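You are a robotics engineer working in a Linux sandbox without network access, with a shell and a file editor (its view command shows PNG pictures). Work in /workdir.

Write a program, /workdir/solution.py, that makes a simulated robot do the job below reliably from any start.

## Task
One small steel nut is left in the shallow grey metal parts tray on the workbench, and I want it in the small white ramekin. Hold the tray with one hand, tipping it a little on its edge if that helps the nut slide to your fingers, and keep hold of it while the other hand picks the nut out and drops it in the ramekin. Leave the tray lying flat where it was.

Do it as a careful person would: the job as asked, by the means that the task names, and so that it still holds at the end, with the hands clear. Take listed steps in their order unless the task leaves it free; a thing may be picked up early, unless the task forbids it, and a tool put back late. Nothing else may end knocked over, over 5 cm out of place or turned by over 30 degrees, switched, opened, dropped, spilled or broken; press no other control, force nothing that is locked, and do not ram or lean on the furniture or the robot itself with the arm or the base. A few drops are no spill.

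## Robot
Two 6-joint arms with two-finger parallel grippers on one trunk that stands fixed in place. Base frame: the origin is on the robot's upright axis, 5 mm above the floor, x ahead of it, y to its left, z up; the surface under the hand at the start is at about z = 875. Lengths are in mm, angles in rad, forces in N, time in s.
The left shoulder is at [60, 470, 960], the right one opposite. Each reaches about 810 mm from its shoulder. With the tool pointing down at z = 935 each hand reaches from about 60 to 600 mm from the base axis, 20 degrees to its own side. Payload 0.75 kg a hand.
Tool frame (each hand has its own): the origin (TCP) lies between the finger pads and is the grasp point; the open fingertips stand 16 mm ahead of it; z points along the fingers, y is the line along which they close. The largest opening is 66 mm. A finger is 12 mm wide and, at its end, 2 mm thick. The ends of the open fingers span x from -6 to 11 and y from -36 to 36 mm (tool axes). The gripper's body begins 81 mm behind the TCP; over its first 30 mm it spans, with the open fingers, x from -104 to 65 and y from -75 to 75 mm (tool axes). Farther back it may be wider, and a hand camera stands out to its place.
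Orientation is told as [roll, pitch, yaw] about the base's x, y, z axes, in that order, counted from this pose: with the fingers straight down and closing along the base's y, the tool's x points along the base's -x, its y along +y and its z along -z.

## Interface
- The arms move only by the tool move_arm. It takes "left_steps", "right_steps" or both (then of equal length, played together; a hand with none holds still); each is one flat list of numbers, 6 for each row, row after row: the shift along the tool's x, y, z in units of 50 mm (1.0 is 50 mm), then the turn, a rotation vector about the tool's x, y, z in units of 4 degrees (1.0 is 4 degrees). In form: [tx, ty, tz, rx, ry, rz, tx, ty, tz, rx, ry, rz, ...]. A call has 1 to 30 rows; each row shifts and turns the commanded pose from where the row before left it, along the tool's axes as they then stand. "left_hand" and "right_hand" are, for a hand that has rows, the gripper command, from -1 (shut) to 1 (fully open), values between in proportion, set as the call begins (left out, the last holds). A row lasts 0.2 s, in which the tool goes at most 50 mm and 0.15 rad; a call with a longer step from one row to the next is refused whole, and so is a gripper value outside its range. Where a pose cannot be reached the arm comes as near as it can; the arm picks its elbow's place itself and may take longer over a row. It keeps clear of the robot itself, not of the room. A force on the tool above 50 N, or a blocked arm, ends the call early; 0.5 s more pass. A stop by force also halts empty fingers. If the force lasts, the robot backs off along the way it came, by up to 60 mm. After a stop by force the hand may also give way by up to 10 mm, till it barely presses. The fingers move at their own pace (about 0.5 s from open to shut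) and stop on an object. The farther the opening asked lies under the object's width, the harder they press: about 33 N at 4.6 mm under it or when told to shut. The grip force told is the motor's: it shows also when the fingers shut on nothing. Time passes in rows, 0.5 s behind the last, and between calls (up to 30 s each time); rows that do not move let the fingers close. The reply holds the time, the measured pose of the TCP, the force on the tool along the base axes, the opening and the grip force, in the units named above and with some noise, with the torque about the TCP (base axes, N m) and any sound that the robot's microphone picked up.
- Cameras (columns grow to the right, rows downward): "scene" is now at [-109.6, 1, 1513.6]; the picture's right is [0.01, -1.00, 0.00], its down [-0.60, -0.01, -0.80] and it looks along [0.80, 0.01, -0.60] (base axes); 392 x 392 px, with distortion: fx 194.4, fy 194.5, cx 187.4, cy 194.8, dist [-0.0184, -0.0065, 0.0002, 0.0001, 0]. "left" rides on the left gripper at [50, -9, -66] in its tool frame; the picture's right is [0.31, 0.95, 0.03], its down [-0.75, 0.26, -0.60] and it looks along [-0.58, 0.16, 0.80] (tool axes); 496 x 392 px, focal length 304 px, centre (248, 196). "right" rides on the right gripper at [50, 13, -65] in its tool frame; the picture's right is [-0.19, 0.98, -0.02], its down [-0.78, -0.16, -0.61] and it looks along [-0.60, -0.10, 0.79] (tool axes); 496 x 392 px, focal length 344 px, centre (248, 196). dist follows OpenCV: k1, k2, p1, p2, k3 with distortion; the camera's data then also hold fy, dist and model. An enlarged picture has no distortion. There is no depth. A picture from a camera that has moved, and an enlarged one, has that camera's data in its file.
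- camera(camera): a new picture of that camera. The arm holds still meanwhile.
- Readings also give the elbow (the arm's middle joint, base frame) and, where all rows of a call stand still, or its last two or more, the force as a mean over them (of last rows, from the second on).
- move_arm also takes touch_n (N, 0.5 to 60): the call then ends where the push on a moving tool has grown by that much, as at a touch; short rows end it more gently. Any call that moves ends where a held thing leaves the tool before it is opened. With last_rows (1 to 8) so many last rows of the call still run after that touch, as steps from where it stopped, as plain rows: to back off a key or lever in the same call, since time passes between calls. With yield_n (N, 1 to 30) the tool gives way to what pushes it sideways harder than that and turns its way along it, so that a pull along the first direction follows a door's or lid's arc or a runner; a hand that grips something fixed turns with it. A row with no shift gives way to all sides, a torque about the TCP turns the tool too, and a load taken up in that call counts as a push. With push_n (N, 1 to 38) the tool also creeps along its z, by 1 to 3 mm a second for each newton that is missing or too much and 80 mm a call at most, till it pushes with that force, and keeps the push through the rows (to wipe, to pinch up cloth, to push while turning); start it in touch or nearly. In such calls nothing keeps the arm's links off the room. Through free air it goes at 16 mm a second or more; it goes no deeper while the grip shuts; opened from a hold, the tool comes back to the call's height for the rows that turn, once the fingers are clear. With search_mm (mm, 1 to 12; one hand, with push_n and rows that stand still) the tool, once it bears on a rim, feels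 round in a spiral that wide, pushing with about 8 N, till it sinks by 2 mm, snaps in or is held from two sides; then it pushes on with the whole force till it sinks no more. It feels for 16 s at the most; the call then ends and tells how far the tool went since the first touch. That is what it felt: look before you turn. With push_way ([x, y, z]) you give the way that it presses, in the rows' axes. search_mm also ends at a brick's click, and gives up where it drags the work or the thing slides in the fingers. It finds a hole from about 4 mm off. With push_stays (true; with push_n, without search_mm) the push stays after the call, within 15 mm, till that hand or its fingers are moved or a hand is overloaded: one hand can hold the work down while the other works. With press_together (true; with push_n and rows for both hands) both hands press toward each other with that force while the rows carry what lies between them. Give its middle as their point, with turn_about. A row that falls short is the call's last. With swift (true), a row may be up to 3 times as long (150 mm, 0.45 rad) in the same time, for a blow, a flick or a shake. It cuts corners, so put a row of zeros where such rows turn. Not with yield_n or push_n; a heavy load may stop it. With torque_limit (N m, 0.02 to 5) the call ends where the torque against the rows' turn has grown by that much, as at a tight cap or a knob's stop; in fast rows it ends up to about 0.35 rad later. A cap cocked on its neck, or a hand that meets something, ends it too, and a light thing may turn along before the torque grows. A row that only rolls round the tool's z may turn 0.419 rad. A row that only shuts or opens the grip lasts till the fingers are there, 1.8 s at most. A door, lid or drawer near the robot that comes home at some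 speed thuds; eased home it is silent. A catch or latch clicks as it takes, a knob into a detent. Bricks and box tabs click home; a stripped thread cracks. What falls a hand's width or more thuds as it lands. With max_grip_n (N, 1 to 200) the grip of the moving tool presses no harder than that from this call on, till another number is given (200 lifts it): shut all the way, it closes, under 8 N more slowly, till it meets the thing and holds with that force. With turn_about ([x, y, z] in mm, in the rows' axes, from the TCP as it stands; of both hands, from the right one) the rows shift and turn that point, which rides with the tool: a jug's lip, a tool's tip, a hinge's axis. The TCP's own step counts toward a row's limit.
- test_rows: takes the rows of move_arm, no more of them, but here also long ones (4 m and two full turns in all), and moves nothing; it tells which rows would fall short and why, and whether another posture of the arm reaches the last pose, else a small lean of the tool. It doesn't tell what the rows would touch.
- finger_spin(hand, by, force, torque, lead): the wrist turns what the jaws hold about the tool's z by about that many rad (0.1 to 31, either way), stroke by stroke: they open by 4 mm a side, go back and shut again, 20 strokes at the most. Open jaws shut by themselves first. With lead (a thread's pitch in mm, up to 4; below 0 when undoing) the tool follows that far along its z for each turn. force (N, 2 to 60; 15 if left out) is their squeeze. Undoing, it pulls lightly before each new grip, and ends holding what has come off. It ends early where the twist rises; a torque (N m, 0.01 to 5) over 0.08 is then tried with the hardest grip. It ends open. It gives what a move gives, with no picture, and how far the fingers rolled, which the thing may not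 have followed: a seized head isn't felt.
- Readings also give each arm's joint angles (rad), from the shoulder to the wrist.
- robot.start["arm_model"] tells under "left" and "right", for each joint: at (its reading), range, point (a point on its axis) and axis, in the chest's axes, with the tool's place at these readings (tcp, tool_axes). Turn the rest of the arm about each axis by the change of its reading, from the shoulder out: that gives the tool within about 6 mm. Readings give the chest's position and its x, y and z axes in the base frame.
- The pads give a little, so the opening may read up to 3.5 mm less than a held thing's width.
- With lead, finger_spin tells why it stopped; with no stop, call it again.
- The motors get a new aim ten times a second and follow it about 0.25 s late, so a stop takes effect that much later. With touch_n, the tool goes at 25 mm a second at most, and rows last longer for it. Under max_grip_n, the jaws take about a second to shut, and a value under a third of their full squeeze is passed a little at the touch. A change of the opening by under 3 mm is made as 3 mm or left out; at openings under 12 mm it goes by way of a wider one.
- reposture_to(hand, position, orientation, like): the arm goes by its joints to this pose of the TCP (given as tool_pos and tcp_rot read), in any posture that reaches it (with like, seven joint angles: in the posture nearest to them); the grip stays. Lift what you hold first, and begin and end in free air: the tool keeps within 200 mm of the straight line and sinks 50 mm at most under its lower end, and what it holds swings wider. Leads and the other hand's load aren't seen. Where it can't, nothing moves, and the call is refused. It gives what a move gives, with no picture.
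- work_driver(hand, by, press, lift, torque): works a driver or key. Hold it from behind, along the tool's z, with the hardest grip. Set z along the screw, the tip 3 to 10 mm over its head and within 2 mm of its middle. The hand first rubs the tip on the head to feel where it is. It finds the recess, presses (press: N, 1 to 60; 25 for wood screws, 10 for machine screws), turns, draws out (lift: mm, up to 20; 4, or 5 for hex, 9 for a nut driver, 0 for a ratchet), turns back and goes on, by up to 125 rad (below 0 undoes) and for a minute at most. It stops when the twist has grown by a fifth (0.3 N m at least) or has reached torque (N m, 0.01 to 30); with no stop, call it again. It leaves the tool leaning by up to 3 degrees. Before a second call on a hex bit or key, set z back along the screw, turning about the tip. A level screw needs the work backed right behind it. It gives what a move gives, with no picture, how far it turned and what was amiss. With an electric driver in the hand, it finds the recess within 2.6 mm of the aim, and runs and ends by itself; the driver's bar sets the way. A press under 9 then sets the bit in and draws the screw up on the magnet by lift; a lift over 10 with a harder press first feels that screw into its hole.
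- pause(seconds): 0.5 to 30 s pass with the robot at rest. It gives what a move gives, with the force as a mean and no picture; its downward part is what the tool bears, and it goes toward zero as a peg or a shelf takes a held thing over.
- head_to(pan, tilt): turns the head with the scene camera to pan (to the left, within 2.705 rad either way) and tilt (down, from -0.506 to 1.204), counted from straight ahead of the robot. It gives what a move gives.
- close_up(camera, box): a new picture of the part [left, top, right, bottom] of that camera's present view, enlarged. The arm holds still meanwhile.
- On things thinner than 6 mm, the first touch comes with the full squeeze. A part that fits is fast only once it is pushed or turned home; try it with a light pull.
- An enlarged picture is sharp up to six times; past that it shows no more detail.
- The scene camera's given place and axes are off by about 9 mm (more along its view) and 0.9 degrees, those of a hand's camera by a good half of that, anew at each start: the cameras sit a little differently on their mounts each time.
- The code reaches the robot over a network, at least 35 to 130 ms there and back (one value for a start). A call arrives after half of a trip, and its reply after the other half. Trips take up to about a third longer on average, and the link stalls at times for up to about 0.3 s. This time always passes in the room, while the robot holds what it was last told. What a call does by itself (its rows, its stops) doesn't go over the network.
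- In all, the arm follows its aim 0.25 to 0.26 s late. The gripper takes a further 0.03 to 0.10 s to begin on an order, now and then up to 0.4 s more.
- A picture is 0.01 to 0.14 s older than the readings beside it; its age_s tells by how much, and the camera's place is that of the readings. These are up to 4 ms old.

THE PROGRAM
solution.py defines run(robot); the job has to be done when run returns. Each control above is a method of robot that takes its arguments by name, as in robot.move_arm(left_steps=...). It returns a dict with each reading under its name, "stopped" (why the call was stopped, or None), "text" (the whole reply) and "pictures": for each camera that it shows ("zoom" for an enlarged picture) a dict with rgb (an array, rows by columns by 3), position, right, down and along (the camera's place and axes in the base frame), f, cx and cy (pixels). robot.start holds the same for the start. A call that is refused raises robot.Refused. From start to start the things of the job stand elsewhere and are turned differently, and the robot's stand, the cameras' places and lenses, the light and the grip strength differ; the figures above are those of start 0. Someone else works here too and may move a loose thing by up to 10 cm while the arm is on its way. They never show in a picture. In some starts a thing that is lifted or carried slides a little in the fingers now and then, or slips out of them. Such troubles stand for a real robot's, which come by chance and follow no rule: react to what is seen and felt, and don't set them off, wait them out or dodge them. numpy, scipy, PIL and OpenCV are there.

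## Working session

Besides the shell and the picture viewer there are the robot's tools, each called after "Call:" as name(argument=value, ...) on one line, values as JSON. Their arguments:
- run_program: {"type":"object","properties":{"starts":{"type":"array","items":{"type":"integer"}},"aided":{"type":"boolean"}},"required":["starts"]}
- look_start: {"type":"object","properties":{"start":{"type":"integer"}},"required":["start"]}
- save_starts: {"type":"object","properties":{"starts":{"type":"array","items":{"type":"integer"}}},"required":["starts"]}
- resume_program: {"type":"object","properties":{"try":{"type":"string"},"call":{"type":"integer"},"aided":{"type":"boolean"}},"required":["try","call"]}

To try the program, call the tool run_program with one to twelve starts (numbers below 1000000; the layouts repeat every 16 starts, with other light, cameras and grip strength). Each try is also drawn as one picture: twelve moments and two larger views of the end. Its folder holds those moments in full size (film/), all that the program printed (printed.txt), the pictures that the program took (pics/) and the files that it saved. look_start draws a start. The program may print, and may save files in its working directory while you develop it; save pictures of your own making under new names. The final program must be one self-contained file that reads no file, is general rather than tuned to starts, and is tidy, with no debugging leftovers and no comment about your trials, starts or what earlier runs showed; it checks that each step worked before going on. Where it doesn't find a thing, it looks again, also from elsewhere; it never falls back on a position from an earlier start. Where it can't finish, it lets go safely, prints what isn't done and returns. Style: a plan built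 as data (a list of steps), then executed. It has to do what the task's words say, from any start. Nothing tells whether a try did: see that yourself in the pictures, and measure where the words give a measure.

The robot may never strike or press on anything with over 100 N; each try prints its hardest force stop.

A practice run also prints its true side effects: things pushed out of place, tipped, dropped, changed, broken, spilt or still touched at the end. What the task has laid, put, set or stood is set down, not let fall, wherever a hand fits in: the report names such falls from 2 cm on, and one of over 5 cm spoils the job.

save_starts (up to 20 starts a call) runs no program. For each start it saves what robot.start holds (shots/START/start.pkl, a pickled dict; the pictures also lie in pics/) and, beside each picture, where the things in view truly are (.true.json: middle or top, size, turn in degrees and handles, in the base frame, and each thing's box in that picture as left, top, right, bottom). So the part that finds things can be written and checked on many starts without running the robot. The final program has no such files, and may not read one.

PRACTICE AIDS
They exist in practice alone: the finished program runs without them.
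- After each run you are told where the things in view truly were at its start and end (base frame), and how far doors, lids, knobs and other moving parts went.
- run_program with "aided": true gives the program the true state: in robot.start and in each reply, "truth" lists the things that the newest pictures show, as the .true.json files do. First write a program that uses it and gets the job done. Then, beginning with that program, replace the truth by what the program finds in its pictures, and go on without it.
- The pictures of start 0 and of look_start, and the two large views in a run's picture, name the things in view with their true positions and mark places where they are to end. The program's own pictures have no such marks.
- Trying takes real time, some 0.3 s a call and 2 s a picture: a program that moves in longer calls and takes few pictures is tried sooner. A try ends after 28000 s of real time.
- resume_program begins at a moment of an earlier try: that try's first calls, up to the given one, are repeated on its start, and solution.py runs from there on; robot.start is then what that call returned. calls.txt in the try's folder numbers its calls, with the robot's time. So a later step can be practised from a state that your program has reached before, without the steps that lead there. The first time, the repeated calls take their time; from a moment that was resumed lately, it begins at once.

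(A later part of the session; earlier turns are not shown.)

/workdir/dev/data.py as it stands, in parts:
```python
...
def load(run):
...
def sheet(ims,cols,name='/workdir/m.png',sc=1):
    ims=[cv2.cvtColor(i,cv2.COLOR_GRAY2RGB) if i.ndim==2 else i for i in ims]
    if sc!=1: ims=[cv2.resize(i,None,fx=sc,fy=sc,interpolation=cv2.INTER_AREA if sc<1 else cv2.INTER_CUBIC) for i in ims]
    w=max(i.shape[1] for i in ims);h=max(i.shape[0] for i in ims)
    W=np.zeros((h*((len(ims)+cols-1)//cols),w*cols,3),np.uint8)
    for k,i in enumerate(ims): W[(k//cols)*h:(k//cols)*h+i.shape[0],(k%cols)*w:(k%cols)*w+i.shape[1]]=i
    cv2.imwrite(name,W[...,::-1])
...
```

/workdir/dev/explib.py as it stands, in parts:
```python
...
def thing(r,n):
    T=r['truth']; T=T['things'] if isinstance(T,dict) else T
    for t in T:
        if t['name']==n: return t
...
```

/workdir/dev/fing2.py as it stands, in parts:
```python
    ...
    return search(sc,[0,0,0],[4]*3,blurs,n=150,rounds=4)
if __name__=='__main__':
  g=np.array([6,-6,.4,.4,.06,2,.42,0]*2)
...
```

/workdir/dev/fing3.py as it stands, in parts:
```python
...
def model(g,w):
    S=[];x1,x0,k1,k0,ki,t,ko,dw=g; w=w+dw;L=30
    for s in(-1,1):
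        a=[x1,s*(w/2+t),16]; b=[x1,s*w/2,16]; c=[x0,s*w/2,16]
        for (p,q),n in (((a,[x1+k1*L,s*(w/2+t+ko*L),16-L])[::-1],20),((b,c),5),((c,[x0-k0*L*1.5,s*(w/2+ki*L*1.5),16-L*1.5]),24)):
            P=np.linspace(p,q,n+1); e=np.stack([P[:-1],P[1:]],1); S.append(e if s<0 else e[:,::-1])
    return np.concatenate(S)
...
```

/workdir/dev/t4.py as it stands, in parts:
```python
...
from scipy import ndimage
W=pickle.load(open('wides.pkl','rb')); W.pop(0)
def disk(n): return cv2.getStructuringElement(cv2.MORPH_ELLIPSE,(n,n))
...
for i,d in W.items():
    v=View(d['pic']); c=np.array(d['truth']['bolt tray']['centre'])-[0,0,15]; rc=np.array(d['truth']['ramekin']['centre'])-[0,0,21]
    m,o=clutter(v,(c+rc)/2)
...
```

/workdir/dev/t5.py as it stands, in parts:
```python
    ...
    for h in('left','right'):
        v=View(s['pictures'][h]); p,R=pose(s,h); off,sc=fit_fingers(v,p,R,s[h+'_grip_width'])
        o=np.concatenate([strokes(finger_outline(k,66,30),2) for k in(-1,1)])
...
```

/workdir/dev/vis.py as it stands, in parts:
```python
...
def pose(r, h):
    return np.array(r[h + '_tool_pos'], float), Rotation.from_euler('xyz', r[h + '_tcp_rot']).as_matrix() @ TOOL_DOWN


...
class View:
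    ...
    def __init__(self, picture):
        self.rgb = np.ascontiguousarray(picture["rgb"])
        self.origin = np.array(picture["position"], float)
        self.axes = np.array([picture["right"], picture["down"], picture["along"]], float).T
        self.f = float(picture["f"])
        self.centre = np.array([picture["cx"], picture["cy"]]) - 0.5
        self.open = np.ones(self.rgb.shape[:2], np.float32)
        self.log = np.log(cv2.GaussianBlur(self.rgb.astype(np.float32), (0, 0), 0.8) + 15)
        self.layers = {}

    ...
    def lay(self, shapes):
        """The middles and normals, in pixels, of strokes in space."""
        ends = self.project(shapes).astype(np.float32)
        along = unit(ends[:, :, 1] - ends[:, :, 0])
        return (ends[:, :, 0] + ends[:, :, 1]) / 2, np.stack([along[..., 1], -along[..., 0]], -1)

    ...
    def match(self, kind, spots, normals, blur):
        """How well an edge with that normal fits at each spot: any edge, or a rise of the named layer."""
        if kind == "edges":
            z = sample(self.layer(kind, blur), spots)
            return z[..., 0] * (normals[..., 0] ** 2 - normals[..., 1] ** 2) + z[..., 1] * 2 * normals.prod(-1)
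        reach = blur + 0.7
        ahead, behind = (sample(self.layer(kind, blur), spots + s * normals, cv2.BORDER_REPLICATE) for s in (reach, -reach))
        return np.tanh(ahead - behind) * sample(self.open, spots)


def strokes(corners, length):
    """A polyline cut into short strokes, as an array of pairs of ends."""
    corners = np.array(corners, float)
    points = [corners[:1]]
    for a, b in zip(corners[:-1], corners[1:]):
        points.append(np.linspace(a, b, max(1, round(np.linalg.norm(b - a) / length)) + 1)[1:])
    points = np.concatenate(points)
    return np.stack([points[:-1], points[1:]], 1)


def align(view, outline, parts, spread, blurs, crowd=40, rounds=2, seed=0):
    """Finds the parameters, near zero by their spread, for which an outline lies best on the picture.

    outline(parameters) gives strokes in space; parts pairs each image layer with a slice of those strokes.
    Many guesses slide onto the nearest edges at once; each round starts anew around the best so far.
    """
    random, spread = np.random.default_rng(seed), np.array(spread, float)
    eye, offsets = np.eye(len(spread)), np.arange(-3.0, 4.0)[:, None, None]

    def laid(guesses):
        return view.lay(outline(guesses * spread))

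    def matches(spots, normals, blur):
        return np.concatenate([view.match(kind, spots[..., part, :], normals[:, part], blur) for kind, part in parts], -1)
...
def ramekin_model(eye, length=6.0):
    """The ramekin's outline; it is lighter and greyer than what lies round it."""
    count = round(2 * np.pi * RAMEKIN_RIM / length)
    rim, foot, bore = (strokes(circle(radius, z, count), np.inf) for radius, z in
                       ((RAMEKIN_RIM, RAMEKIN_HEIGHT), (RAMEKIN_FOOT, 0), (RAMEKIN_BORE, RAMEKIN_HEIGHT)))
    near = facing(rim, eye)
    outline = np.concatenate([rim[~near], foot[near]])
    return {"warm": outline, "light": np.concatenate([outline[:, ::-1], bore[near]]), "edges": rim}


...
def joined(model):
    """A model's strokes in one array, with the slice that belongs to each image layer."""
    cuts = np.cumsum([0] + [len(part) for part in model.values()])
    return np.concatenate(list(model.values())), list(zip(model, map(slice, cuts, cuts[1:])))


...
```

View /workdir/m.png

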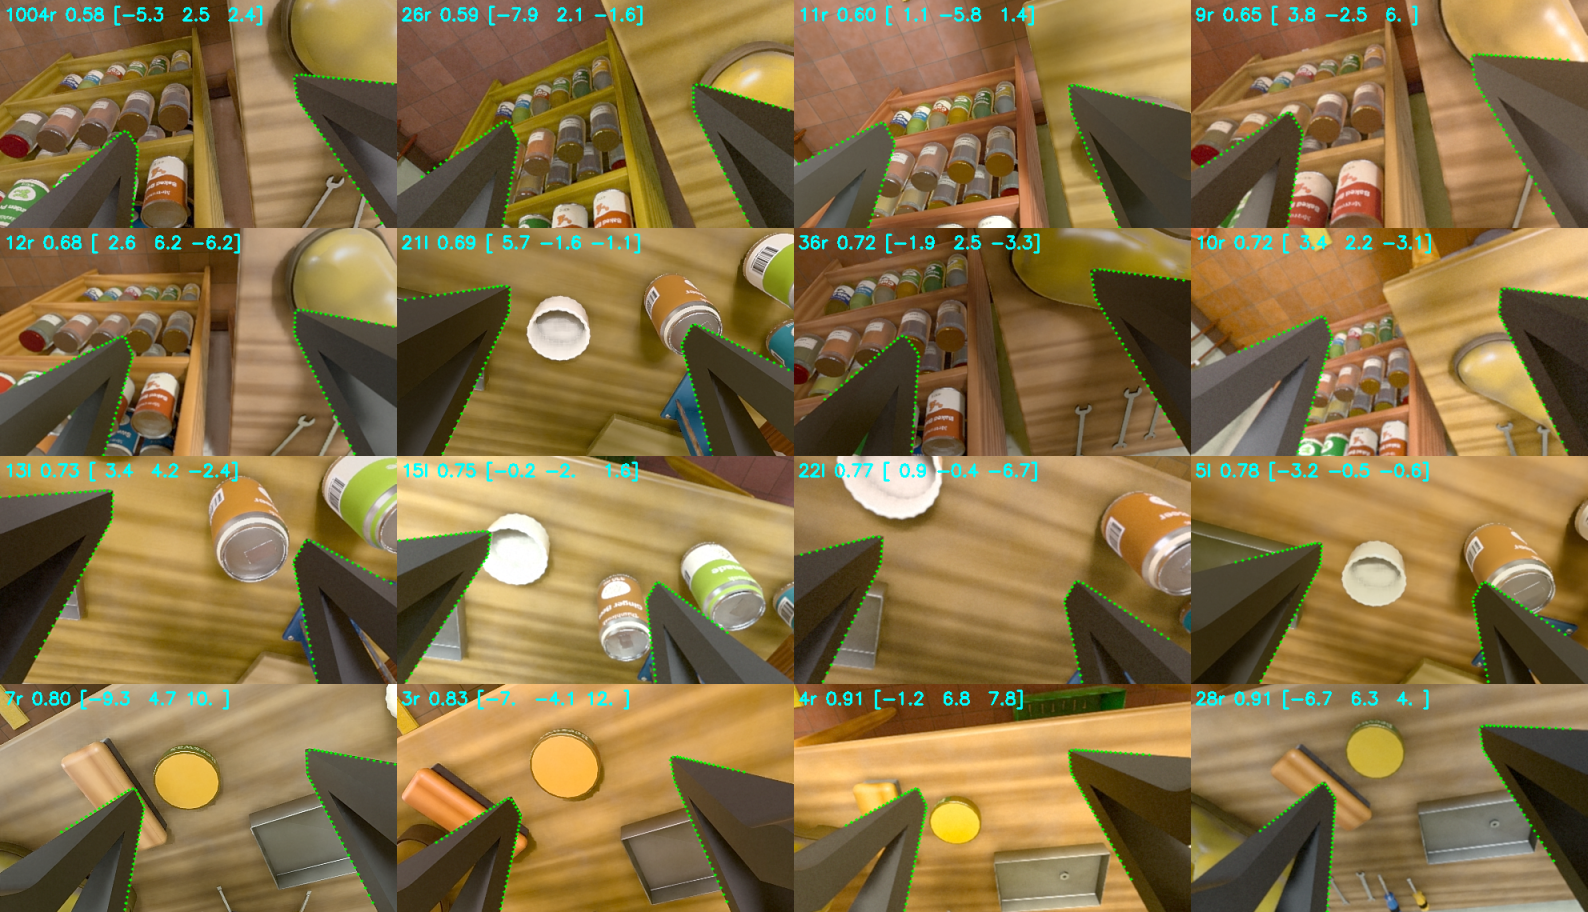

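```bash
cd /workdir && cat > dev/main.py <<'EOF'
"""One hand holds the parts tray by its wall while the other moves the nut from the tray into the ramekin.

Things are found by laying their outlines on the pictures. All places are told as the scene camera sees
them; each hand learns how its own readings differ from that by looking at the thing that it goes for.
Lengths are in mm, angles in degrees.
"""
from typing import Callable, NamedTuple

import cv2
import numpy as np
from scipy import ndimage
from scipy.optimize import differential_evolution
from scipy.spatial.transform import Rotation

UP = np.array([0.0, 0.0, 1.0])
WORK_AREA = np.array([480.0, 0.0, 878.0])
HEAD_POSES = ((0.0, 0.8), (0.3, 0.7), (-0.3, 0.7), (0.0, 1.0))

TRAY_HALF = np.array([70.0, 100.0])
TRAY_HEIGHT, TRAY_SHEET, TRAY_WALL = 30.0, 1.4, 4.0
RAMEKIN_RIM, RAMEKIN_FOOT, RAMEKIN_BORE, RAMEKIN_HEIGHT, RAMEKIN_FLOOR = 41.5, 38.0, 37.0, 42.0, 5.0
NUT_RADIUS, NUT_HEIGHT, NUT_HOLE = 8.7, 6.5, 3.9
NUT_WIDTHS, WALL_WIDTHS = (4.0, 21.0), (0.8, 7.0)

SHOULDERS = {"left": np.array([60.0, 470.0, 960.0]), "right": np.array([60.0, -470.0, 960.0])}
LINK, REACH, FULL_REACH = 303.0, 575.0, 594.0
TOOL_DOWN = np.diag([-1.0, 1.0, -1.0])
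TIP, WRIST = np.array([3.8, 0.0, 16.0]), np.array([0.0, 0.0, -200.0])
HAND_BALLS = np.array([[4, 0, 0, 12], [2, -18, -38, 24], [2, 18, -38, 24], [52, 0, -78, 19], [30, 0, -100, 22],
                       [-2, -56, -86, 23], [-2, -20, -86, 23], [-2, 20, -86, 23], [-2, 56, -86, 23],
                       [-52, 0, -110, 26], [-84, 0, -108, 26], [0, 0, -135, 36], [0, 0, -175, 36]], float)
NUT_OPENING, WALL_OPENING = 32.0, 42.0
GRIP_HEIGHT, DROP_DEPTH = 13.0, 27.0
ATTEMPTS = 8


class Setback(Exception):
    """A step did not work out, so the job has to look again and plan anew."""


# ---------------------------------------------------------------- geometry

class Pose(NamedTuple):
    """A place with three axes; both may be stacked along leading dimensions."""
    place: np.ndarray
    axes: np.ndarray

    def outer(self, points):
        return np.asarray(points, float) @ self.axes.T + self.place

    def inner(self, points):
        return (points - self.place) @ self.axes

    def shifted(self, by):
        return Pose(self.place + by, self.axes)

    def backed(self, distance):
        return self.shifted(-distance * self.axes[..., 2])


def norm(vectors):
    return np.linalg.norm(vectors, axis=-1)


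def unit(vectors):
    return vectors / (norm(vectors)[..., None] + 1e-9)


def level(vectors):
    return vectors * [1, 1, 0]


def turn(degrees):
    return Rotation.from_rotvec(degrees, degrees=True).as_matrix()


def turn_of(axes):
    return Rotation.from_matrix(axes).as_rotvec(degrees=True)


def yawed(degrees):
    return turn(np.multiply.outer(degrees, UP))


def heading_of(vectors):
    return np.degrees(np.arctan2(vectors[..., 1], vectors[..., 0]))


def aimed(heading, lean):
    """Tool axes whose fingers point down and, by the lean, toward the heading."""
    return yawed(heading) @ turn(np.multiply.outer(lean, [0, -1, 0])) @ TOOL_DOWN


def grid(half_x, half_y, step):
    xs, ys = np.arange(-half_x, half_x + step / 2, step), np.arange(-half_y, half_y + step / 2, step)
    return np.stack(np.meshgrid(xs, ys, [0.0], indexing="ij"), -1).reshape(-1, 3)


def circle(radius, z, sides):
    angles = np.linspace(0, -2 * np.pi, sides + 1)
    return np.c_[radius * np.cos(angles), radius * np.sin(angles), np.full(sides + 1, z)]


def tray_ring(inset, z):
    return np.c_[[[-1, -1], [-1, 1], [1, 1], [1, -1], [-1, -1]] * (TRAY_HALF - inset), np.full(5, z)]


def strokes(corners, length):
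    """A polyline cut into short strokes, as an array of pairs of ends."""
    corners = np.array(corners, float)
    points = [corners[:1]]
    for a, b in zip(corners[:-1], corners[1:]):
        points.append(np.linspace(a, b, max(1, round(norm(b - a) / length)) + 1)[1:])
    points = np.concatenate(points)
    return np.stack([points[:-1], points[1:]], 1)


def finger_outline(side, opening, length):
    """A finger's end as the hand's camera sees it, in the tool frame."""
    y = opening / 2
    line = np.array([[8.7 + 0.204 * length, y + 2.1 + 0.431 * length, 16 - length], [8.7, y + 2.1, 16],
                     [8.7, y, 16], [-1.1, y, 16], [-1.1 - 0.54 * length, y + 0.147 * length, 16 - 1.5 * length]])
    return (line * [1, side, 1])[::-side]


def on_hand(tip, points):
    """Points of the tool frame for a hand whose fingertips have that pose."""
    return (points - TIP) @ np.swapaxes(tip.axes, -1, -2) + tip.place[..., None, :]


def arm_joints(name, tip):
    """The wrist and the elbow."""
    wrist = tip.place + tip.axes @ (WRIST - TIP)
    span = wrist - SHOULDERS[name]
    rise = np.sqrt(np.maximum(LINK ** 2 - norm(span) ** 2 / 4, 0))[..., None]
    return wrist, wrist - span / 2 + rise * unit(UP - unit(span) * unit(span)[..., 2:])


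def stretch(name, tip):
    return norm(arm_joints(name, tip)[0] - SHOULDERS[name])


def arm_balls(name, tip):
    """The middles and radii of balls that cover the hand and the forearm."""
    forearm = np.linspace(*arm_joints(name, tip), 7, axis=-2)
    return np.concatenate([on_hand(tip, HAND_BALLS[:, :3]), forearm], -2), np.r_[HAND_BALLS[:, 3], [38.0] * 7]


def outside_tray(tray, points):
    """How far points lie outside the tray's outline, seen from above."""
    beyond = abs(tray.inner(points)[..., :2]) - TRAY_HALF
    return norm(np.maximum(beyond, 0)) + np.minimum(beyond.max(-1), 0)


def outside_ramekin(ramekin, points):
    return norm(level(points - ramekin.place)) - RAMEKIN_RIM


def wall_gap(outside, over_rim):
    """The distance of points from a vessel's wall."""
    return np.hypot(outside + TRAY_WALL / 2, np.maximum(over_rim + TRAY_WALL / 2, 0)) - TRAY_WALL / 2


# ---------------------------------------------------------------- outlines of the things

def facing(sides, eye):
    middles = sides.mean(1)[:, :2]
    return ((eye[:2] - middles) * middles).sum(1) > 0


def tray_model(eye, length=7.0):
    """The tray's edges as an eye sees them, in the tray's own frame; it is greyer than the wood round it."""
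    top, foot = tray_ring(0, TRAY_HEIGHT), tray_ring(0, 0)
    lip, floor = tray_ring(TRAY_SHEET, TRAY_HEIGHT), tray_ring(TRAY_SHEET, TRAY_SHEET)
    inner = np.concatenate([strokes(floor, length)] + [strokes([floor[k], lip[k]], length) for k in range(4)])
    middles = inner.mean(1)
    at_rim = middles + (eye - middles) * (TRAY_HEIGHT - middles[:, 2:]) / (eye[2] - middles[:, 2:])
    edges = [strokes(top, length), strokes(lip, length), inner[(abs(at_rim[:, :2]) < TRAY_HALF - TRAY_SHEET).all(1)]]
    for k in np.flatnonzero(facing(strokes(top, np.inf), eye)):
        edges.append(strokes([top[k], foot[k], foot[k + 1], top[k + 1]], length))
    return {"edges": np.concatenate(edges), "warm": strokes(top, length)}


def ramekin_model(eye, length=6.0):
    """The ramekin's outline; it is lighter and greyer than what lies round it."""
    count = round(2 * np.pi * RAMEKIN_RIM / length)
    rim, foot, bore = (strokes(circle(radius, z, count), np.inf) for radius, z in
                       ((RAMEKIN_RIM, RAMEKIN_HEIGHT), (RAMEKIN_FOOT, 0), (RAMEKIN_BORE, RAMEKIN_HEIGHT)))
    near = facing(rim, eye)
    outline = np.concatenate([rim[~near], foot[near]])
    return {"warm": outline, "light": np.concatenate([outline[:, ::-1], bore[near]]), "edges": rim}


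def nut_model(eye, length=1.5):
    """A hexagon nut on its face; its hole is darker than its top."""
    top, foot = circle(NUT_RADIUS, NUT_HEIGHT, 6), circle(NUT_RADIUS, 0, 6)
    hole, lower = strokes(circle(NUT_HOLE, NUT_HEIGHT, 6), length), strokes(foot, length)
    near = facing(strokes(foot, np.inf), eye)
    uprights = [strokes([top[k], foot[k]], length) for k in range(6) if near[k] or near[k - 1]]
    return {"edges": np.concatenate([strokes(top, length), hole, lower[facing(lower, eye)]] + uprights), "light": hole}


def finger_model(opening):
    """Both fingers; they are darker and greyer than what lies behind them."""
    outline = np.concatenate([strokes(finger_outline(side, opening, 30), 2) for side in (-1, 1)]) - TIP
    return lambda eye: {"light": outline, "warm": outline[::2]}


def joined(model):
    """A model's strokes in one array, with the slice that belongs to each image layer."""
    cuts = np.cumsum([0] + [len(part) for part in model.values()])
    return np.concatenate(list(model.values())), list(zip(model, map(slice, cuts, cuts[1:])))


# ---------------------------------------------------------------- pictures

class Fit(NamedTuple):
    score: float
    pose: Pose


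def best_of(fits):
    return max(fits, key=lambda fit: fit.score, default=Fit(0.0, None))


def sample(layer, pixels, border=cv2.BORDER_CONSTANT):
    spots = np.clip(pixels, -9, 9999).astype(np.float32).reshape(-1, 2)
    rows = np.pad(spots, ((0, 1024 - len(spots) % 1024), (0, 0))).reshape(-1, 1024, 2)
    values = cv2.remap(layer, rows, None, cv2.INTER_LINEAR, borderMode=border)
    return values.reshape(rows.size // 2, -1)[:len(spots)].reshape(pixels.shape[:-1] + layer.shape[2:])


def disk(size):
    return cv2.getStructuringElement(cv2.MORPH_ELLIPSE, (size, size))


class View:
    """One picture with its camera and the image layers that outlines are matched to."""

    def __init__(self, picture):
        axes = np.array([picture["right"], picture["down"], picture["along"]], float).T
        self.camera = Pose(np.array(picture["position"], float), axes)
        self.f = float(picture["f"])
        self.centre = np.array([picture["cx"], picture["cy"]]) - 0.5
        self.log = np.log(cv2.GaussianBlur(np.array(picture["rgb"], np.float32), (0, 0), 0.8) + 15)
        self.open = np.ones(self.log.shape[:2], np.float32)
        self.layers = {}

    def project(self, points):
        local = self.camera.inner(points.reshape(-1, 3)).reshape(points.shape)
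        return self.centre + self.f * local[..., :2] / np.maximum(local[..., 2:], 1.0)

    def lay(self, shapes):
        """The middles and normals, in pixels, of strokes in space."""
        ends = self.project(shapes).astype(np.float32)
        along = unit(ends[:, :, 1] - ends[:, :, 0])
        return (ends[:, :, 0] + ends[:, :, 1]) / 2, np.stack([along[..., 1], -along[..., 0]], -1)

    def shows(self, points):
        return sample(self.open, self.project(points)) > 0.5

    def silhouette(self, points, margin):
        mask = np.zeros_like(self.open)
        cv2.fillConvexPoly(mask, cv2.convexHull(self.project(points).round().astype(np.int32)), 1)
        return cv2.dilate(mask, disk(2 * margin + 1))

    def hide_arm(self, name, tip):
        middles, radii = arm_balls(name, tip)
        middles, radii = np.r_[middles, np.linspace(middles[-1], SHOULDERS[name], 7)], np.r_[radii, [60.0] * 7]
        for pixel, depth, radius in zip(self.project(middles), self.camera.inner(middles)[:, 2], radii):
            if depth > radius:
                cv2.circle(self.open, pixel.astype(int).tolist(), int((radius + 14) * self.f / depth), 0, -1)

    def layer(self, kind, blur):
        if (kind, blur) not in self.layers:
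            if blur:
                gain = float(np.hypot(1, blur)) if kind == "edges" else 1.0
                made = gain * cv2.GaussianBlur(self.layer(kind, 0), (0, 0), blur)
            elif kind == "light":
                made = 3 * self.log.mean(2)
            elif kind == "warm":
                made = 3 * (self.log[..., 0] - self.log[..., 2])
            else:
                gx, gy = cv2.Sobel(self.log, -1, 1, 0) / 8, cv2.Sobel(self.log, -1, 0, 1) / 8
                xx, yy, xy = (gx * gx).mean(2), (gy * gy).mean(2), (gx * gy).mean(2)
                scale = cv2.dilate(xx + yy, np.ones((3, 3))) + 0.02 ** 2 + 4 * np.median(xx + yy)
                made = np.dstack([xx - yy, 2 * xy]) * (self.open / scale)[..., None]
            self.layers[kind, blur] = made
        return self.layers[kind, blur]

    def match(self, kind, spots, normals, blur):
        """How well an edge with that normal fits at each spot: any edge, or a rise of the named layer."""
        layer = self.layer(kind, blur)
        if kind == "edges":
            z = sample(layer, spots)
            return z[..., 0] * (normals[..., 0] ** 2 - normals[..., 1] ** 2) + z[..., 1] * 2 * normals.prod(-1)
        ahead, behind = (sample(layer, spots + way * (blur + 0.7) * normals, cv2.BORDER_REPLICATE) for way in (1, -1))
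        return np.tanh(ahead - behind) * sample(self.open, spots)

    def clutter(self, around):
        """The pixels that differ, in colour or by sharp edges, from the bare bench round a place."""
        log = cv2.GaussianBlur(self.log, (0, 0), 1.0)
        traits = np.dstack([np.diff(log), *np.gradient(log.mean(2))])
        places = around + grid(150, 250, 5)
        wood = sample(traits, self.project(places[self.shows(places)]), cv2.BORDER_REPLICATE)
        usual = np.median(wood, 0)
        weight = np.diag((1.5 * np.median(abs(wood - usual), 0) + 1e-4) ** -2)

        def oddness(values):
            return np.sqrt(((values - usual) @ weight * (values - usual)).sum(-1))

        for _ in range(3):
            plain = wood[oddness(wood) < 3.5]
            usual, weight = plain.mean(0), np.linalg.pinv(np.cov(plain.T))
        odd = cv2.morphologyEx((oddness(traits) > 5.5).astype(np.uint8), cv2.MORPH_CLOSE, disk(9))
        patches = ndimage.label(odd == 0)[0]
        return cv2.erode(odd | (np.bincount(patches.ravel())[patches] < 1500), disk(5)).astype(np.float32)


def align(view, outline, parts, spread, blurs, crowd):
    """Finds the parameters, near zero by their spread, for which an outline lies best on the picture.

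    outline(parameters) gives strokes in space; parts pairs each image layer with a slice of those strokes.
    A crowd of guesses slides onto the nearest edges; a second crowd starts around the best of them.
    """
    random, spread = np.random.default_rng(0), np.array(spread, float)
    eye, offsets = np.eye(len(spread)), np.arange(-3.0, 4.0)[:, None, None]

    def laid(guesses):
        return view.lay(outline(guesses * spread))

    def matches(spots, normals, blur):
        return np.concatenate([view.match(kind, spots[..., part, :], normals[:, part], blur)
                               for kind, part in parts], -1)

    def slide(guesses, blur):
        spots, normals = laid(guesses)
        fits = np.maximum(matches(spots + (blur * offsets)[..., None] * normals, normals, blur), 1e-3)
        votes, strength = (fits * np.exp(-offsets ** 2 / 18)) ** 4, fits.max(0) * (fits.max(0) > 0.02)
        gap = blur * (votes * offsets).sum(0) / votes.sum(0)
        slope = np.stack([((laid(guesses + 0.05 * e)[0] - spots) * normals).sum(-1) / 0.05 for e in eye], -1)
        step = np.zeros_like(guesses)
        for _ in range(3):
            miss = gap - (slope @ step[..., None])[..., 0]
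            weighted = (slope * (strength / (blur ** 2 + miss ** 2))[..., None]).transpose(0, 2, 1)
            stiffness = weighted @ slope
            step = np.linalg.solve(stiffness + eye, weighted @ gap[..., None] - guesses[..., None])[..., 0]
        return guesses + step, stiffness

    def scores(guesses, blur):
        spots, normals = laid(guesses)
        return matches(spots, normals, blur).sum(1) / (0.7 * sample(view.open, spots).sum(1) + 0.3 * spots.shape[1])

    best, scatter = np.zeros(len(spread)), eye
    for _ in range(2):
        guesses = random.multivariate_normal(best, scatter, crowd)
        for blur in blurs:
            guesses = np.r_[guesses, [best]]
            for _ in range(3):
                guesses, stiffness = slide(guesses, blur)
            order = np.argsort(0.001 * (guesses ** 2).sum(1) - scores(guesses, min(blur, 2)))[:len(guesses) // 2]
            guesses, stiffness = guesses[order], stiffness[order]
        best, scatter = guesses[0], np.linalg.inv(stiffness[0] / 20000 + eye)
    return best * spread, float(scores(best[None], blurs[-1])[0])


def fit_model(view, model, guess, shift, twist=(0, 0, 0), size=0.0, pivot=None, blurs=(4, 2, 1), crowd=40):
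    """Shifts a modelled thing, and twists and sizes it about a pivot, until it lies on the picture."""
    pivot = guess.place if pivot is None else pivot
    shape, parts = joined(model(guess.inner(view.camera.place)))
    points = guess.outer(shape.reshape(-1, 3)) - pivot

    def outline(p):
        moved = points @ (turn(-p[:, 3:6]) * (1 + p[:, 6, None, None])) + (pivot + p[:, :3])[:, None]
        return moved.reshape(len(p), -1, 2, 3)

    best, score = align(view, outline, parts, [*shift, *twist, size], blurs, crowd)
    spin = turn(best[3:6])
    return Fit(score, Pose(pivot + spin @ (guess.place - pivot) + best[:3], spin @ guess.axes))


def scan(view, model, length, places, turns, blur, count):
    """The few poses, out of many places and turns, at which a model fits the picture best."""
    places = places[view.shows(places)]
    if not len(places):
        return []
    table = []
    for axes in turns:
        shape, parts = joined(model(Pose(places.mean(0), axes).inner(view.camera.place), length))
        spots, normals = view.lay(shape @ axes.T + places[:, None, None])
        table.append(sum(view.match(kind, spots[:, part], normals[:, part], blur).mean(1) for kind, part in parts))
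    scores, best_turns, found = np.max(table, 0), np.argmax(table, 0), []
    for _ in range(count):
        k = scores.argmax()
        found.append(Pose(places[k], turns[best_turns[k]]))
        scores[norm(places - places[k]) < 3 * length] = -np.inf
    return found


def find_nut(view, places, blur):
    guesses = scan(view, nut_model, 4, places, yawed([0, 20, 40]), blur, 4)
    return best_of(fit_model(view, nut_model, guess, (1.5, 1.5, 0), (0, 0, 15), 0.06, blurs=(blur, 0.55 * blur), crowd=12)
                   for guess in guesses)


# ---------------------------------------------------------------- hands

class Hand:
    """One arm, moved by the pose of its fingertips."""

    def __init__(self, robot, readings, name):
        self.robot, self.readings, self.name = robot, readings, name
        self.shift, self.twist = np.zeros(3), np.eye(3)
        self.lens_error, self.lens_score = np.zeros(3), 0.0
        self.calibrate(View(robot.start["pictures"][name]))

    @property
    def width(self):
        return self.readings[f"{self.name}_grip_width"]

    @property
    def read_tip(self):
        axes = Rotation.from_euler("xyz", self.readings[f"{self.name}_tcp_rot"]).as_matrix() @ TOOL_DOWN
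        return Pose(self.readings[f"{self.name}_tool_pos"] + axes @ TIP, axes)

    @property
    def tip(self):
        return Pose(self.read_tip.place + self.shift, self.read_tip.axes @ self.twist)

    def as_read(self, tip):
        return Pose(tip.place - self.shift, tip.axes @ self.twist.T)

    def holds(self, widths):
        return widths[0] < self.width < widths[1] and self.readings[f"{self.name}_grip_force"] > 5

    def calibrate(self, view):
        """Learns from the open fingers where the camera sits on its bracket."""
        fit = fit_model(view, finger_model(self.width), self.read_tip, (5, 5, 5), blurs=(8, 4, 2, 1))
        if fit.score > self.lens_score:
            self.lens_error, self.lens_score = self.read_tip.inner(fit.pose.place), fit.score

    def look(self, other):
        picture = self.robot.camera(camera=self.name)["pictures"][self.name]
        if self.lens_score < 0.7 and self.width > NUT_WIDTHS[1]:
            self.calibrate(View(picture))
        view, read = View(picture), self.read_tip
        view.camera = Pose(self.tip.outer(read.inner(view.camera.place) - self.lens_error),
                           self.tip.axes @ read.axes.T @ view.camera.axes)
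        for side in (-1, 1):
            root = [[-25, side * (self.width / 2 + 40), -66], [22, side * (self.width / 2 + 40), -45]]
            view.open *= 1 - view.silhouette(on_hand(self.tip, np.r_[finger_outline(side, self.width, 55), root]), 4)
        view.hide_arm(other.name, other.tip)
        return view

    def find_itself(self, view, model, thing, shift, twist):
        """Corrects the hand's own pose by a thing whose pose is known; tells whether that thing is there."""
        tip = self.tip
        fit = fit_model(view, model, thing, [shift] * 3, [twist] * 3, pivot=tip.place, blurs=(8, 4, 2, 1), crowd=80)
        true = Pose(thing.outer(fit.pose.inner(tip.place)), thing.axes @ fit.pose.axes.T @ tip.axes)
        if fit.score < 0.36 or norm(true.place - self.read_tip.place) > 45:
            return False
        self.shift, self.twist = true.place - self.read_tip.place, self.read_tip.axes.T @ true.axes
        return True

    def send(self, rows, opening=None):
        order = {f"{self.name}_steps": np.ravel(rows).tolist()}
        if opening is not None:
            order[f"{self.name}_hand"] = opening / 33 - 1
        try:
            self.readings.update(self.robot.move_arm(**order))
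        except self.robot.Refused as refusal:
            raise Setback(f"a move of the {self.name} hand was refused: {refusal}") from refusal
        if self.readings["stopped"]:
            raise Setback(self.readings["stopped"])

    def drive(self, target, pace, opening=None):
        """Commands, in a straight line, the whole way from where the fingertips are read to a target."""
        here, there = self.read_tip, self.as_read(target)
        way = (there.place - there.axes @ TIP) - (here.place - here.axes @ TIP)
        swing = turn_of(here.axes.T @ there.axes)
        count = int(np.clip(np.ceil(max(norm(way) / pace, norm(swing) / 7.5)), 1, 30))
        shifts = way @ here.axes @ turn(np.outer(np.arange(count), swing / count))
        self.send(np.c_[shifts / 50, np.tile(swing / 4, (count, 1))] / count, opening)

    def go(self, target, within, pace=15, opening=None):
        """Drives to a target, or as near as the arm stretches, until the soft joints have followed."""
        inward = unit(level(SHOULDERS[self.name] - target.place))
        for _ in range(100):
            if stretch(self.name, self.as_read(target)) > FULL_REACH:
                target = target.shifted(2 * inward)
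        for _ in range(5):
            self.drive(target, pace, opening)
            if norm(self.tip.place - target.place) < within:
                return
            if norm(self.tip.place - target.place) > 60:
                break
        raise Setback(f"the {self.name} hand did not get where it was sent")

    def grip(self, opening):
        for _ in range(4):
            before = self.width
            self.send(np.zeros((2, 6)), opening)
            if abs(self.width - before) < 0.5 or (opening and abs(self.width - opening) < 3):
                return

    def back_off(self, bench):
        """Draws the fingers back along themselves, high enough over the bench to swing freely."""
        lacking = bench + 140 - self.tip.place[2]
        if lacking > 25:
            self.go(self.tip.backed(lacking / max(-self.tip.axes[2, 2], 0.7)), 25, 25)

    def park(self):
        """Rises close to the shoulder, over all that stands on the bench, and swings aside of the view."""
        shoulder = SHOULDERS[self.name]
        first, last = heading_of(self.tip.place - shoulder), -55 * np.sign(shoulder[1])
        for heading in np.linspace(first, last, int(abs(last - first) // 30) + 2):
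            target = Pose(shoulder + yawed(heading) @ [310, 0, 380], aimed(heading, 55))
            if norm(target.place - self.tip.place) > 45:
                self.go(target, 45, 40)


# ---------------------------------------------------------------- what is on the bench

class Scene:
    """The tray, the ramekin, the nut and the room that other things take up."""
    CELL, CELLS = 6.0, (92, 151, 50)

    def __init__(self, robot, hands):
        self.robot, self.hands = robot, hands
        self.head = self.frame = self.bench = None
        self.tray = self.ramekin = self.nut = None
        self.covered = np.zeros(self.CELLS, bool)
        self.known = np.zeros(self.CELLS[:2], bool)
        self.air_gaps = self.floor_gaps = None

    def turn_head(self, head):
        if head != self.head:
            self.robot.head_to(pan=head[0], tilt=head[1])
            self.head, self.frame = head, View(self.robot.camera(camera="scene")["pictures"]["scene"])

    def zoom(self, place, half):
        side = min(self.frame.open.shape)
        radius = min(half * self.frame.f / self.frame.camera.inner(place)[2], side / 2)
        middle = np.clip(self.frame.project(place), radius, side - radius)
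        box = [int(edge) for edge in np.r_[middle - radius, middle + radius]]
        view = View(self.robot.close_up(camera="scene", box=box)["pictures"]["zoom"])
        for hand in self.hands:
            view.hide_arm(hand.name, hand.tip)
        return view

    def fit_tray(self, guess):
        rise = 8 if self.bench is None else 0
        return fit_model(self.zoom(guess.place, 160), tray_model, guess, (10, 10, rise), (0, 0, 6))

    def fit_ramekin(self, guess):
        return fit_model(self.zoom(guess.place, 130), ramekin_model, guess, (10, 10, 0))

    def survey(self):
        """Finds the tray and the ramekin, turning the head if need be, and maps everything else."""
        for head in sorted(HEAD_POSES, key=lambda pose: pose != self.head):
            self.turn_head(head)
            middle = yawed(np.degrees(head[0])) @ level(WORK_AREA) + UP * (self.bench or WORK_AREA[2])
            wide = self.zoom(middle, 480)
            trays = scan(wide, tray_model, 25, middle + grid(280, 450, 10), yawed(np.arange(-90, 90, 15)), 3, 2)
            tray = next((fit.pose for fit in map(self.fit_tray, trays) if fit.score > 0.4), None)
            if tray is None:
                continue
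            self.tray, self.bench, middle[2] = tray, tray.place[2], tray.place[2]
            ramekins = scan(wide, ramekin_model, 15, middle + grid(280, 450, 7), yawed([0]), 2, 2)
            ramekin = next((fit.pose for fit in map(self.fit_ramekin, ramekins) if fit.score > 0.45), None)
            if ramekin is not None:
                self.ramekin = ramekin
                return self.map_clutter(wide)
        raise Setback("the tray and the ramekin are not both to be seen")

    @property
    def corner(self):
        return np.array([250.0, -450.0, self.bench])

    def map_clutter(self, view):
        """Takes each spot of the bench to be filled as high up as something covers the bench behind it."""
        cells = self.corner + self.CELL * np.moveaxis(np.indices(self.CELLS), 0, -1)
        pixels, shown = view.project(cells), view.shows(cells)
        tray = self.tray.outer(np.r_[tray_ring(0, 0), tray_ring(0, TRAY_HEIGHT)])
        ramekin = self.ramekin.outer(np.r_[circle(RAMEKIN_RIM, 0, 16), circle(RAMEKIN_RIM, RAMEKIN_HEIGHT, 16)])
        known = np.maximum(view.silhouette(tray, 5), view.silhouette(ramekin, 5))
        clutter = view.clutter((self.tray.place + self.ramekin.place) / 2)
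        self.covered = np.where(shown, sample(clutter, pixels) > 0.5, self.covered)
        self.known = np.where(shown[..., 0], sample(known, pixels[:, :, 0]) > 0.5, self.known)
        filled = np.logical_and.accumulate(self.covered, 2) & ~self.known[..., None]
        feet = ndimage.binary_opening(filled[..., 0], np.ones((3, 3)))
        bulk = ndimage.binary_opening(filled, disk(7)[..., None])
        self.floor_gaps = self.CELL * (ndimage.distance_transform_edt(~feet) - ndimage.distance_transform_edt(feet))
        self.air_gaps = self.CELL * (ndimage.distance_transform_edt(~bulk) - ndimage.distance_transform_edt(bulk))

    def gap(self, gaps, points):
        """The distance of points from the other things, read from one of the two maps."""
        cells = np.moveaxis((points - self.corner) / self.CELL, -1, 0)[:gaps.ndim]
        return ndimage.map_coordinates(gaps, cells, order=1, cval=200.0) - self.CELL / 2

    def resting(self, places):
        """Those of the places where the nut has room, each at the height of what it would lie on."""
        tray, ramekin = outside_tray(self.tray, places), outside_ramekin(self.ramekin, places)
        heights = self.bench + TRAY_WALL * (tray < 0) + RAMEKIN_FLOOR * (ramekin < 0)
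        return np.c_[places[:, :2], heights][(abs(tray + 2) > 4) & (abs(ramekin + 4) > 4)]

    def nut_areas(self):
        """Where to look for the nut, the likeliest area first, each with the half width of a picture of it."""
        between = (self.tray.place + self.ramekin.place) / 2
        return [(self.resting(self.tray.outer(grid(62, 92, 1.5))), 140),
                (self.resting(self.ramekin.outer(grid(30, 30, 1.5))), 130),
                (self.resting(between + grid(160, 160, 2)), 180)]

    def in_ramekin(self, place):
        return outside_ramekin(self.ramekin, place) < 0

    def move_tray(self, tray):
        if self.nut is not None and outside_tray(self.tray, self.nut) < 0:
            self.nut = tray.outer(self.tray.inner(self.nut))
        self.tray = tray


# ---------------------------------------------------------------- where the hands go

class Stance(NamedTuple):
    """The pose of the hand on the tray, a slide of the tray, and the other hand's poses at the nut and ramekin."""
    grip: Pose
    slide: np.ndarray
    pick: Pose
    drop: Pose


def lack(gaps, wanted):
    """Squared shortfalls, summed over all but the first dimension."""
    return (np.maximum(wanted - gaps, 0) ** 2).reshape(len(gaps), -1).sum(1)


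def arm_risk(scene, hand, tip, slide):
    """How badly stacked poses bend the wrist or crowd the things, with the tray slid by that much."""
    wrist, elbow = arm_joints(hand.name, tip)
    bend = np.degrees(np.arccos((unit(wrist - elbow) * tip.axes[..., 2]).sum(-1)))
    middles, radii = arm_balls(hand.name, tip)
    body, size = middles[:, 3:9], radii[3:9]
    height = body[..., 2] - scene.bench
    tray = wall_gap(outside_tray(scene.tray, body - slide[:, None]), height - TRAY_HEIGHT)
    ramekin = wall_gap(outside_ramekin(scene.ramekin, body), height - RAMEKIN_HEIGHT)
    return (lack(np.minimum(bend - 25, 118 - bend), 0) + lack(np.minimum(np.minimum(tray, ramekin), height) - size, 10)
            + 0.1 * lack(scene.gap(scene.air_gaps, middles) - radii, 22))


def reach_risk(hand, tip):
    return lack(REACH - stretch(hand.name, hand.as_read(tip)), 0)


def holding_risk(scene, holder, stance):
    grip, slide, still = stance.grip, stance.slide, np.zeros_like(stance.slide)
    rim = scene.tray.outer(strokes(tray_ring(0, 0), 25)[:, 0])
    swept = rim + np.linspace(still, slide, 6, axis=1)[:, :, None]
    gaps = np.minimum(scene.gap(scene.floor_gaps, swept), outside_ramekin(scene.ramekin, swept)).min(2)
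    return (2 * lack(gaps.min(1), np.minimum(gaps[:, 0], 16))
            + reach_risk(holder, grip) + reach_risk(holder, grip.shifted(slide))
            + arm_risk(scene, holder, grip, still) + arm_risk(scene, holder, grip.backed(120), still)
            + arm_risk(scene, holder, grip.shifted(slide), slide))


def picking_risk(scene, holder, picker, stance):
    pick, drop, slide = stance.pick, stance.drop, stance.slide
    fingers = np.concatenate([strokes(finger_outline(side, NUT_OPENING, 36), 5)[:, 0] for side in (-1, 1)])
    fingers = on_hand(pick, fingers)
    risk, height = reach_risk(picker, pick) + reach_risk(picker, drop), fingers[..., 2] - scene.bench
    for outside, rim in ((outside_tray(scene.tray, fingers - slide[:, None]), TRAY_HEIGHT),
                         (outside_ramekin(scene.ramekin, fingers), RAMEKIN_HEIGHT)):
        side = np.sign(np.where(height < 12, outside, 0).sum(1, keepdims=True))
        risk += 5 * lack(np.maximum(side * (outside + TRAY_WALL / 2) - TRAY_WALL / 2, height - rim).min(1), 4)
    held, radii = arm_balls(holder.name, stance.grip.shifted(slide))
    lifted, poised = pick.backed(65), drop.backed(60)
    halfway = (poised.place - lifted.place) / 2
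    for tip in (pick.backed(130), pick, lifted, lifted.shifted(halfway), poised.shifted(-halfway), poised, drop,
                drop.backed(130)):
        middles = arm_balls(picker.name, tip)[0]
        apart = norm(middles[:, :14, None] - held[:, None, :14]) - radii[:14, None] - radii[:14]
        risk += arm_risk(scene, picker, tip, slide) + lack(apart.min((1, 2)), 25)
    return risk + reach_risk(picker, lifted) + reach_risk(picker, poised)


def choose_stance(scene, holder, picker, wall):
    """The safest, plainest stance with the holder on that wall of the tray, with its cost and its risk.

    With no wall the holder stays as it grips; with no picker only the grip is chosen.
    """
    def stances(p):
        along, grip_lean, slide_x, slide_y, pick_turn, pick_lean, drop_turn, drop_lean = p
        zero = np.zeros((len(along), 3))
        slide = np.c_[slide_x, slide_y, zero[:, 0]]
        if wall is None:
            grip = Pose(holder.tip.place + zero, holder.tip.axes + zero[:, None])
        else:
            a, b = scene.tray.outer(tray_ring(TRAY_WALL / 2, GRIP_HEIGHT))[wall:wall + 2]
            way = unit(b - a) * np.sign((b - a) @ (a - SHOULDERS[holder.name]))
            grip = Pose((a + b) / 2 + np.outer(along, way) * (norm(b - a) / 2 - 32), aimed(heading_of(way), grip_lean))
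        if picker is None:
            return Stance(grip, zero, grip, grip)
        nut = scene.nut + slide * (outside_tray(scene.tray, scene.nut) < 0)
        mouth, shoulder = scene.ramekin.place + RAMEKIN_HEIGHT * UP, SHOULDERS[picker.name]
        drop = Pose(mouth, aimed(heading_of(mouth - shoulder) + drop_turn, drop_lean)).backed(-DROP_DEPTH)
        return Stance(grip, slide, Pose(nut, aimed(heading_of(nut - shoulder) + pick_turn, pick_lean)), drop)

    def risks(p):
        stance = stances(p)
        return holding_risk(scene, holder, stance) + (picking_risk(scene, holder, picker, stance) if picker else 0)

    def costs(p):
        leans, turns = p[[1, 5, 7]] - 20, p[[4, 6]]
        return risks(p) + 0.5 * np.hypot(p[2], p[3]) + 0.04 * (leans ** 2).sum(0) + 0.004 * (turns ** 2).sum(0)

    bounds = [(-1, 0.2), (5, 42), (-230, 120), (-200, 200), (-100, 100), (-10, 30), (-100, 100), (0, 38)]
    found = differential_evolution(costs, bounds, popsize=14, maxiter=70, tol=0.02, seed=0, polish=False,
                                   vectorized=True, updating="deferred")
    grip, slide, pick, drop = stances(found.x[:, None])
    grip, pick, drop = (Pose(tip.place[0], tip.axes[0]) for tip in (grip, pick, drop))
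    return found.fun, risks(found.x[:, None])[0], Stance(grip, slide[0], pick, drop)


# ---------------------------------------------------------------- the job

class Step(NamedTuple):
    what: str
    action: Callable
    arguments: tuple = ()


class Job:
    def __init__(self, robot):
        readings = dict(robot.start)
        self.hands = [Hand(robot, readings, name) for name in ("right", "left")]
        self.scene = Scene(robot, self.hands)
        self.holder = self.home = None
        self.nut_is_in = False

    def other(self, hand):
        return self.hands[1 - self.hands.index(hand)]

    def look(self, hand):
        return hand.look(self.other(hand))

    def tray_is_at(self, goal, distance, angle):
        tray = self.scene.tray
        return norm(goal.place - tray.place) < distance and norm(turn_of(goal.axes @ tray.axes.T)) < angle

    def tray_is_home(self):
        return self.home is None or self.tray_is_at(self.home, 9, 4)

    def check_hold(self):
        if not self.holder.holds(WALL_WIDTHS):
            raise Setback("the hand has no hold of the tray")

    # Looking

    def clear_view(self):
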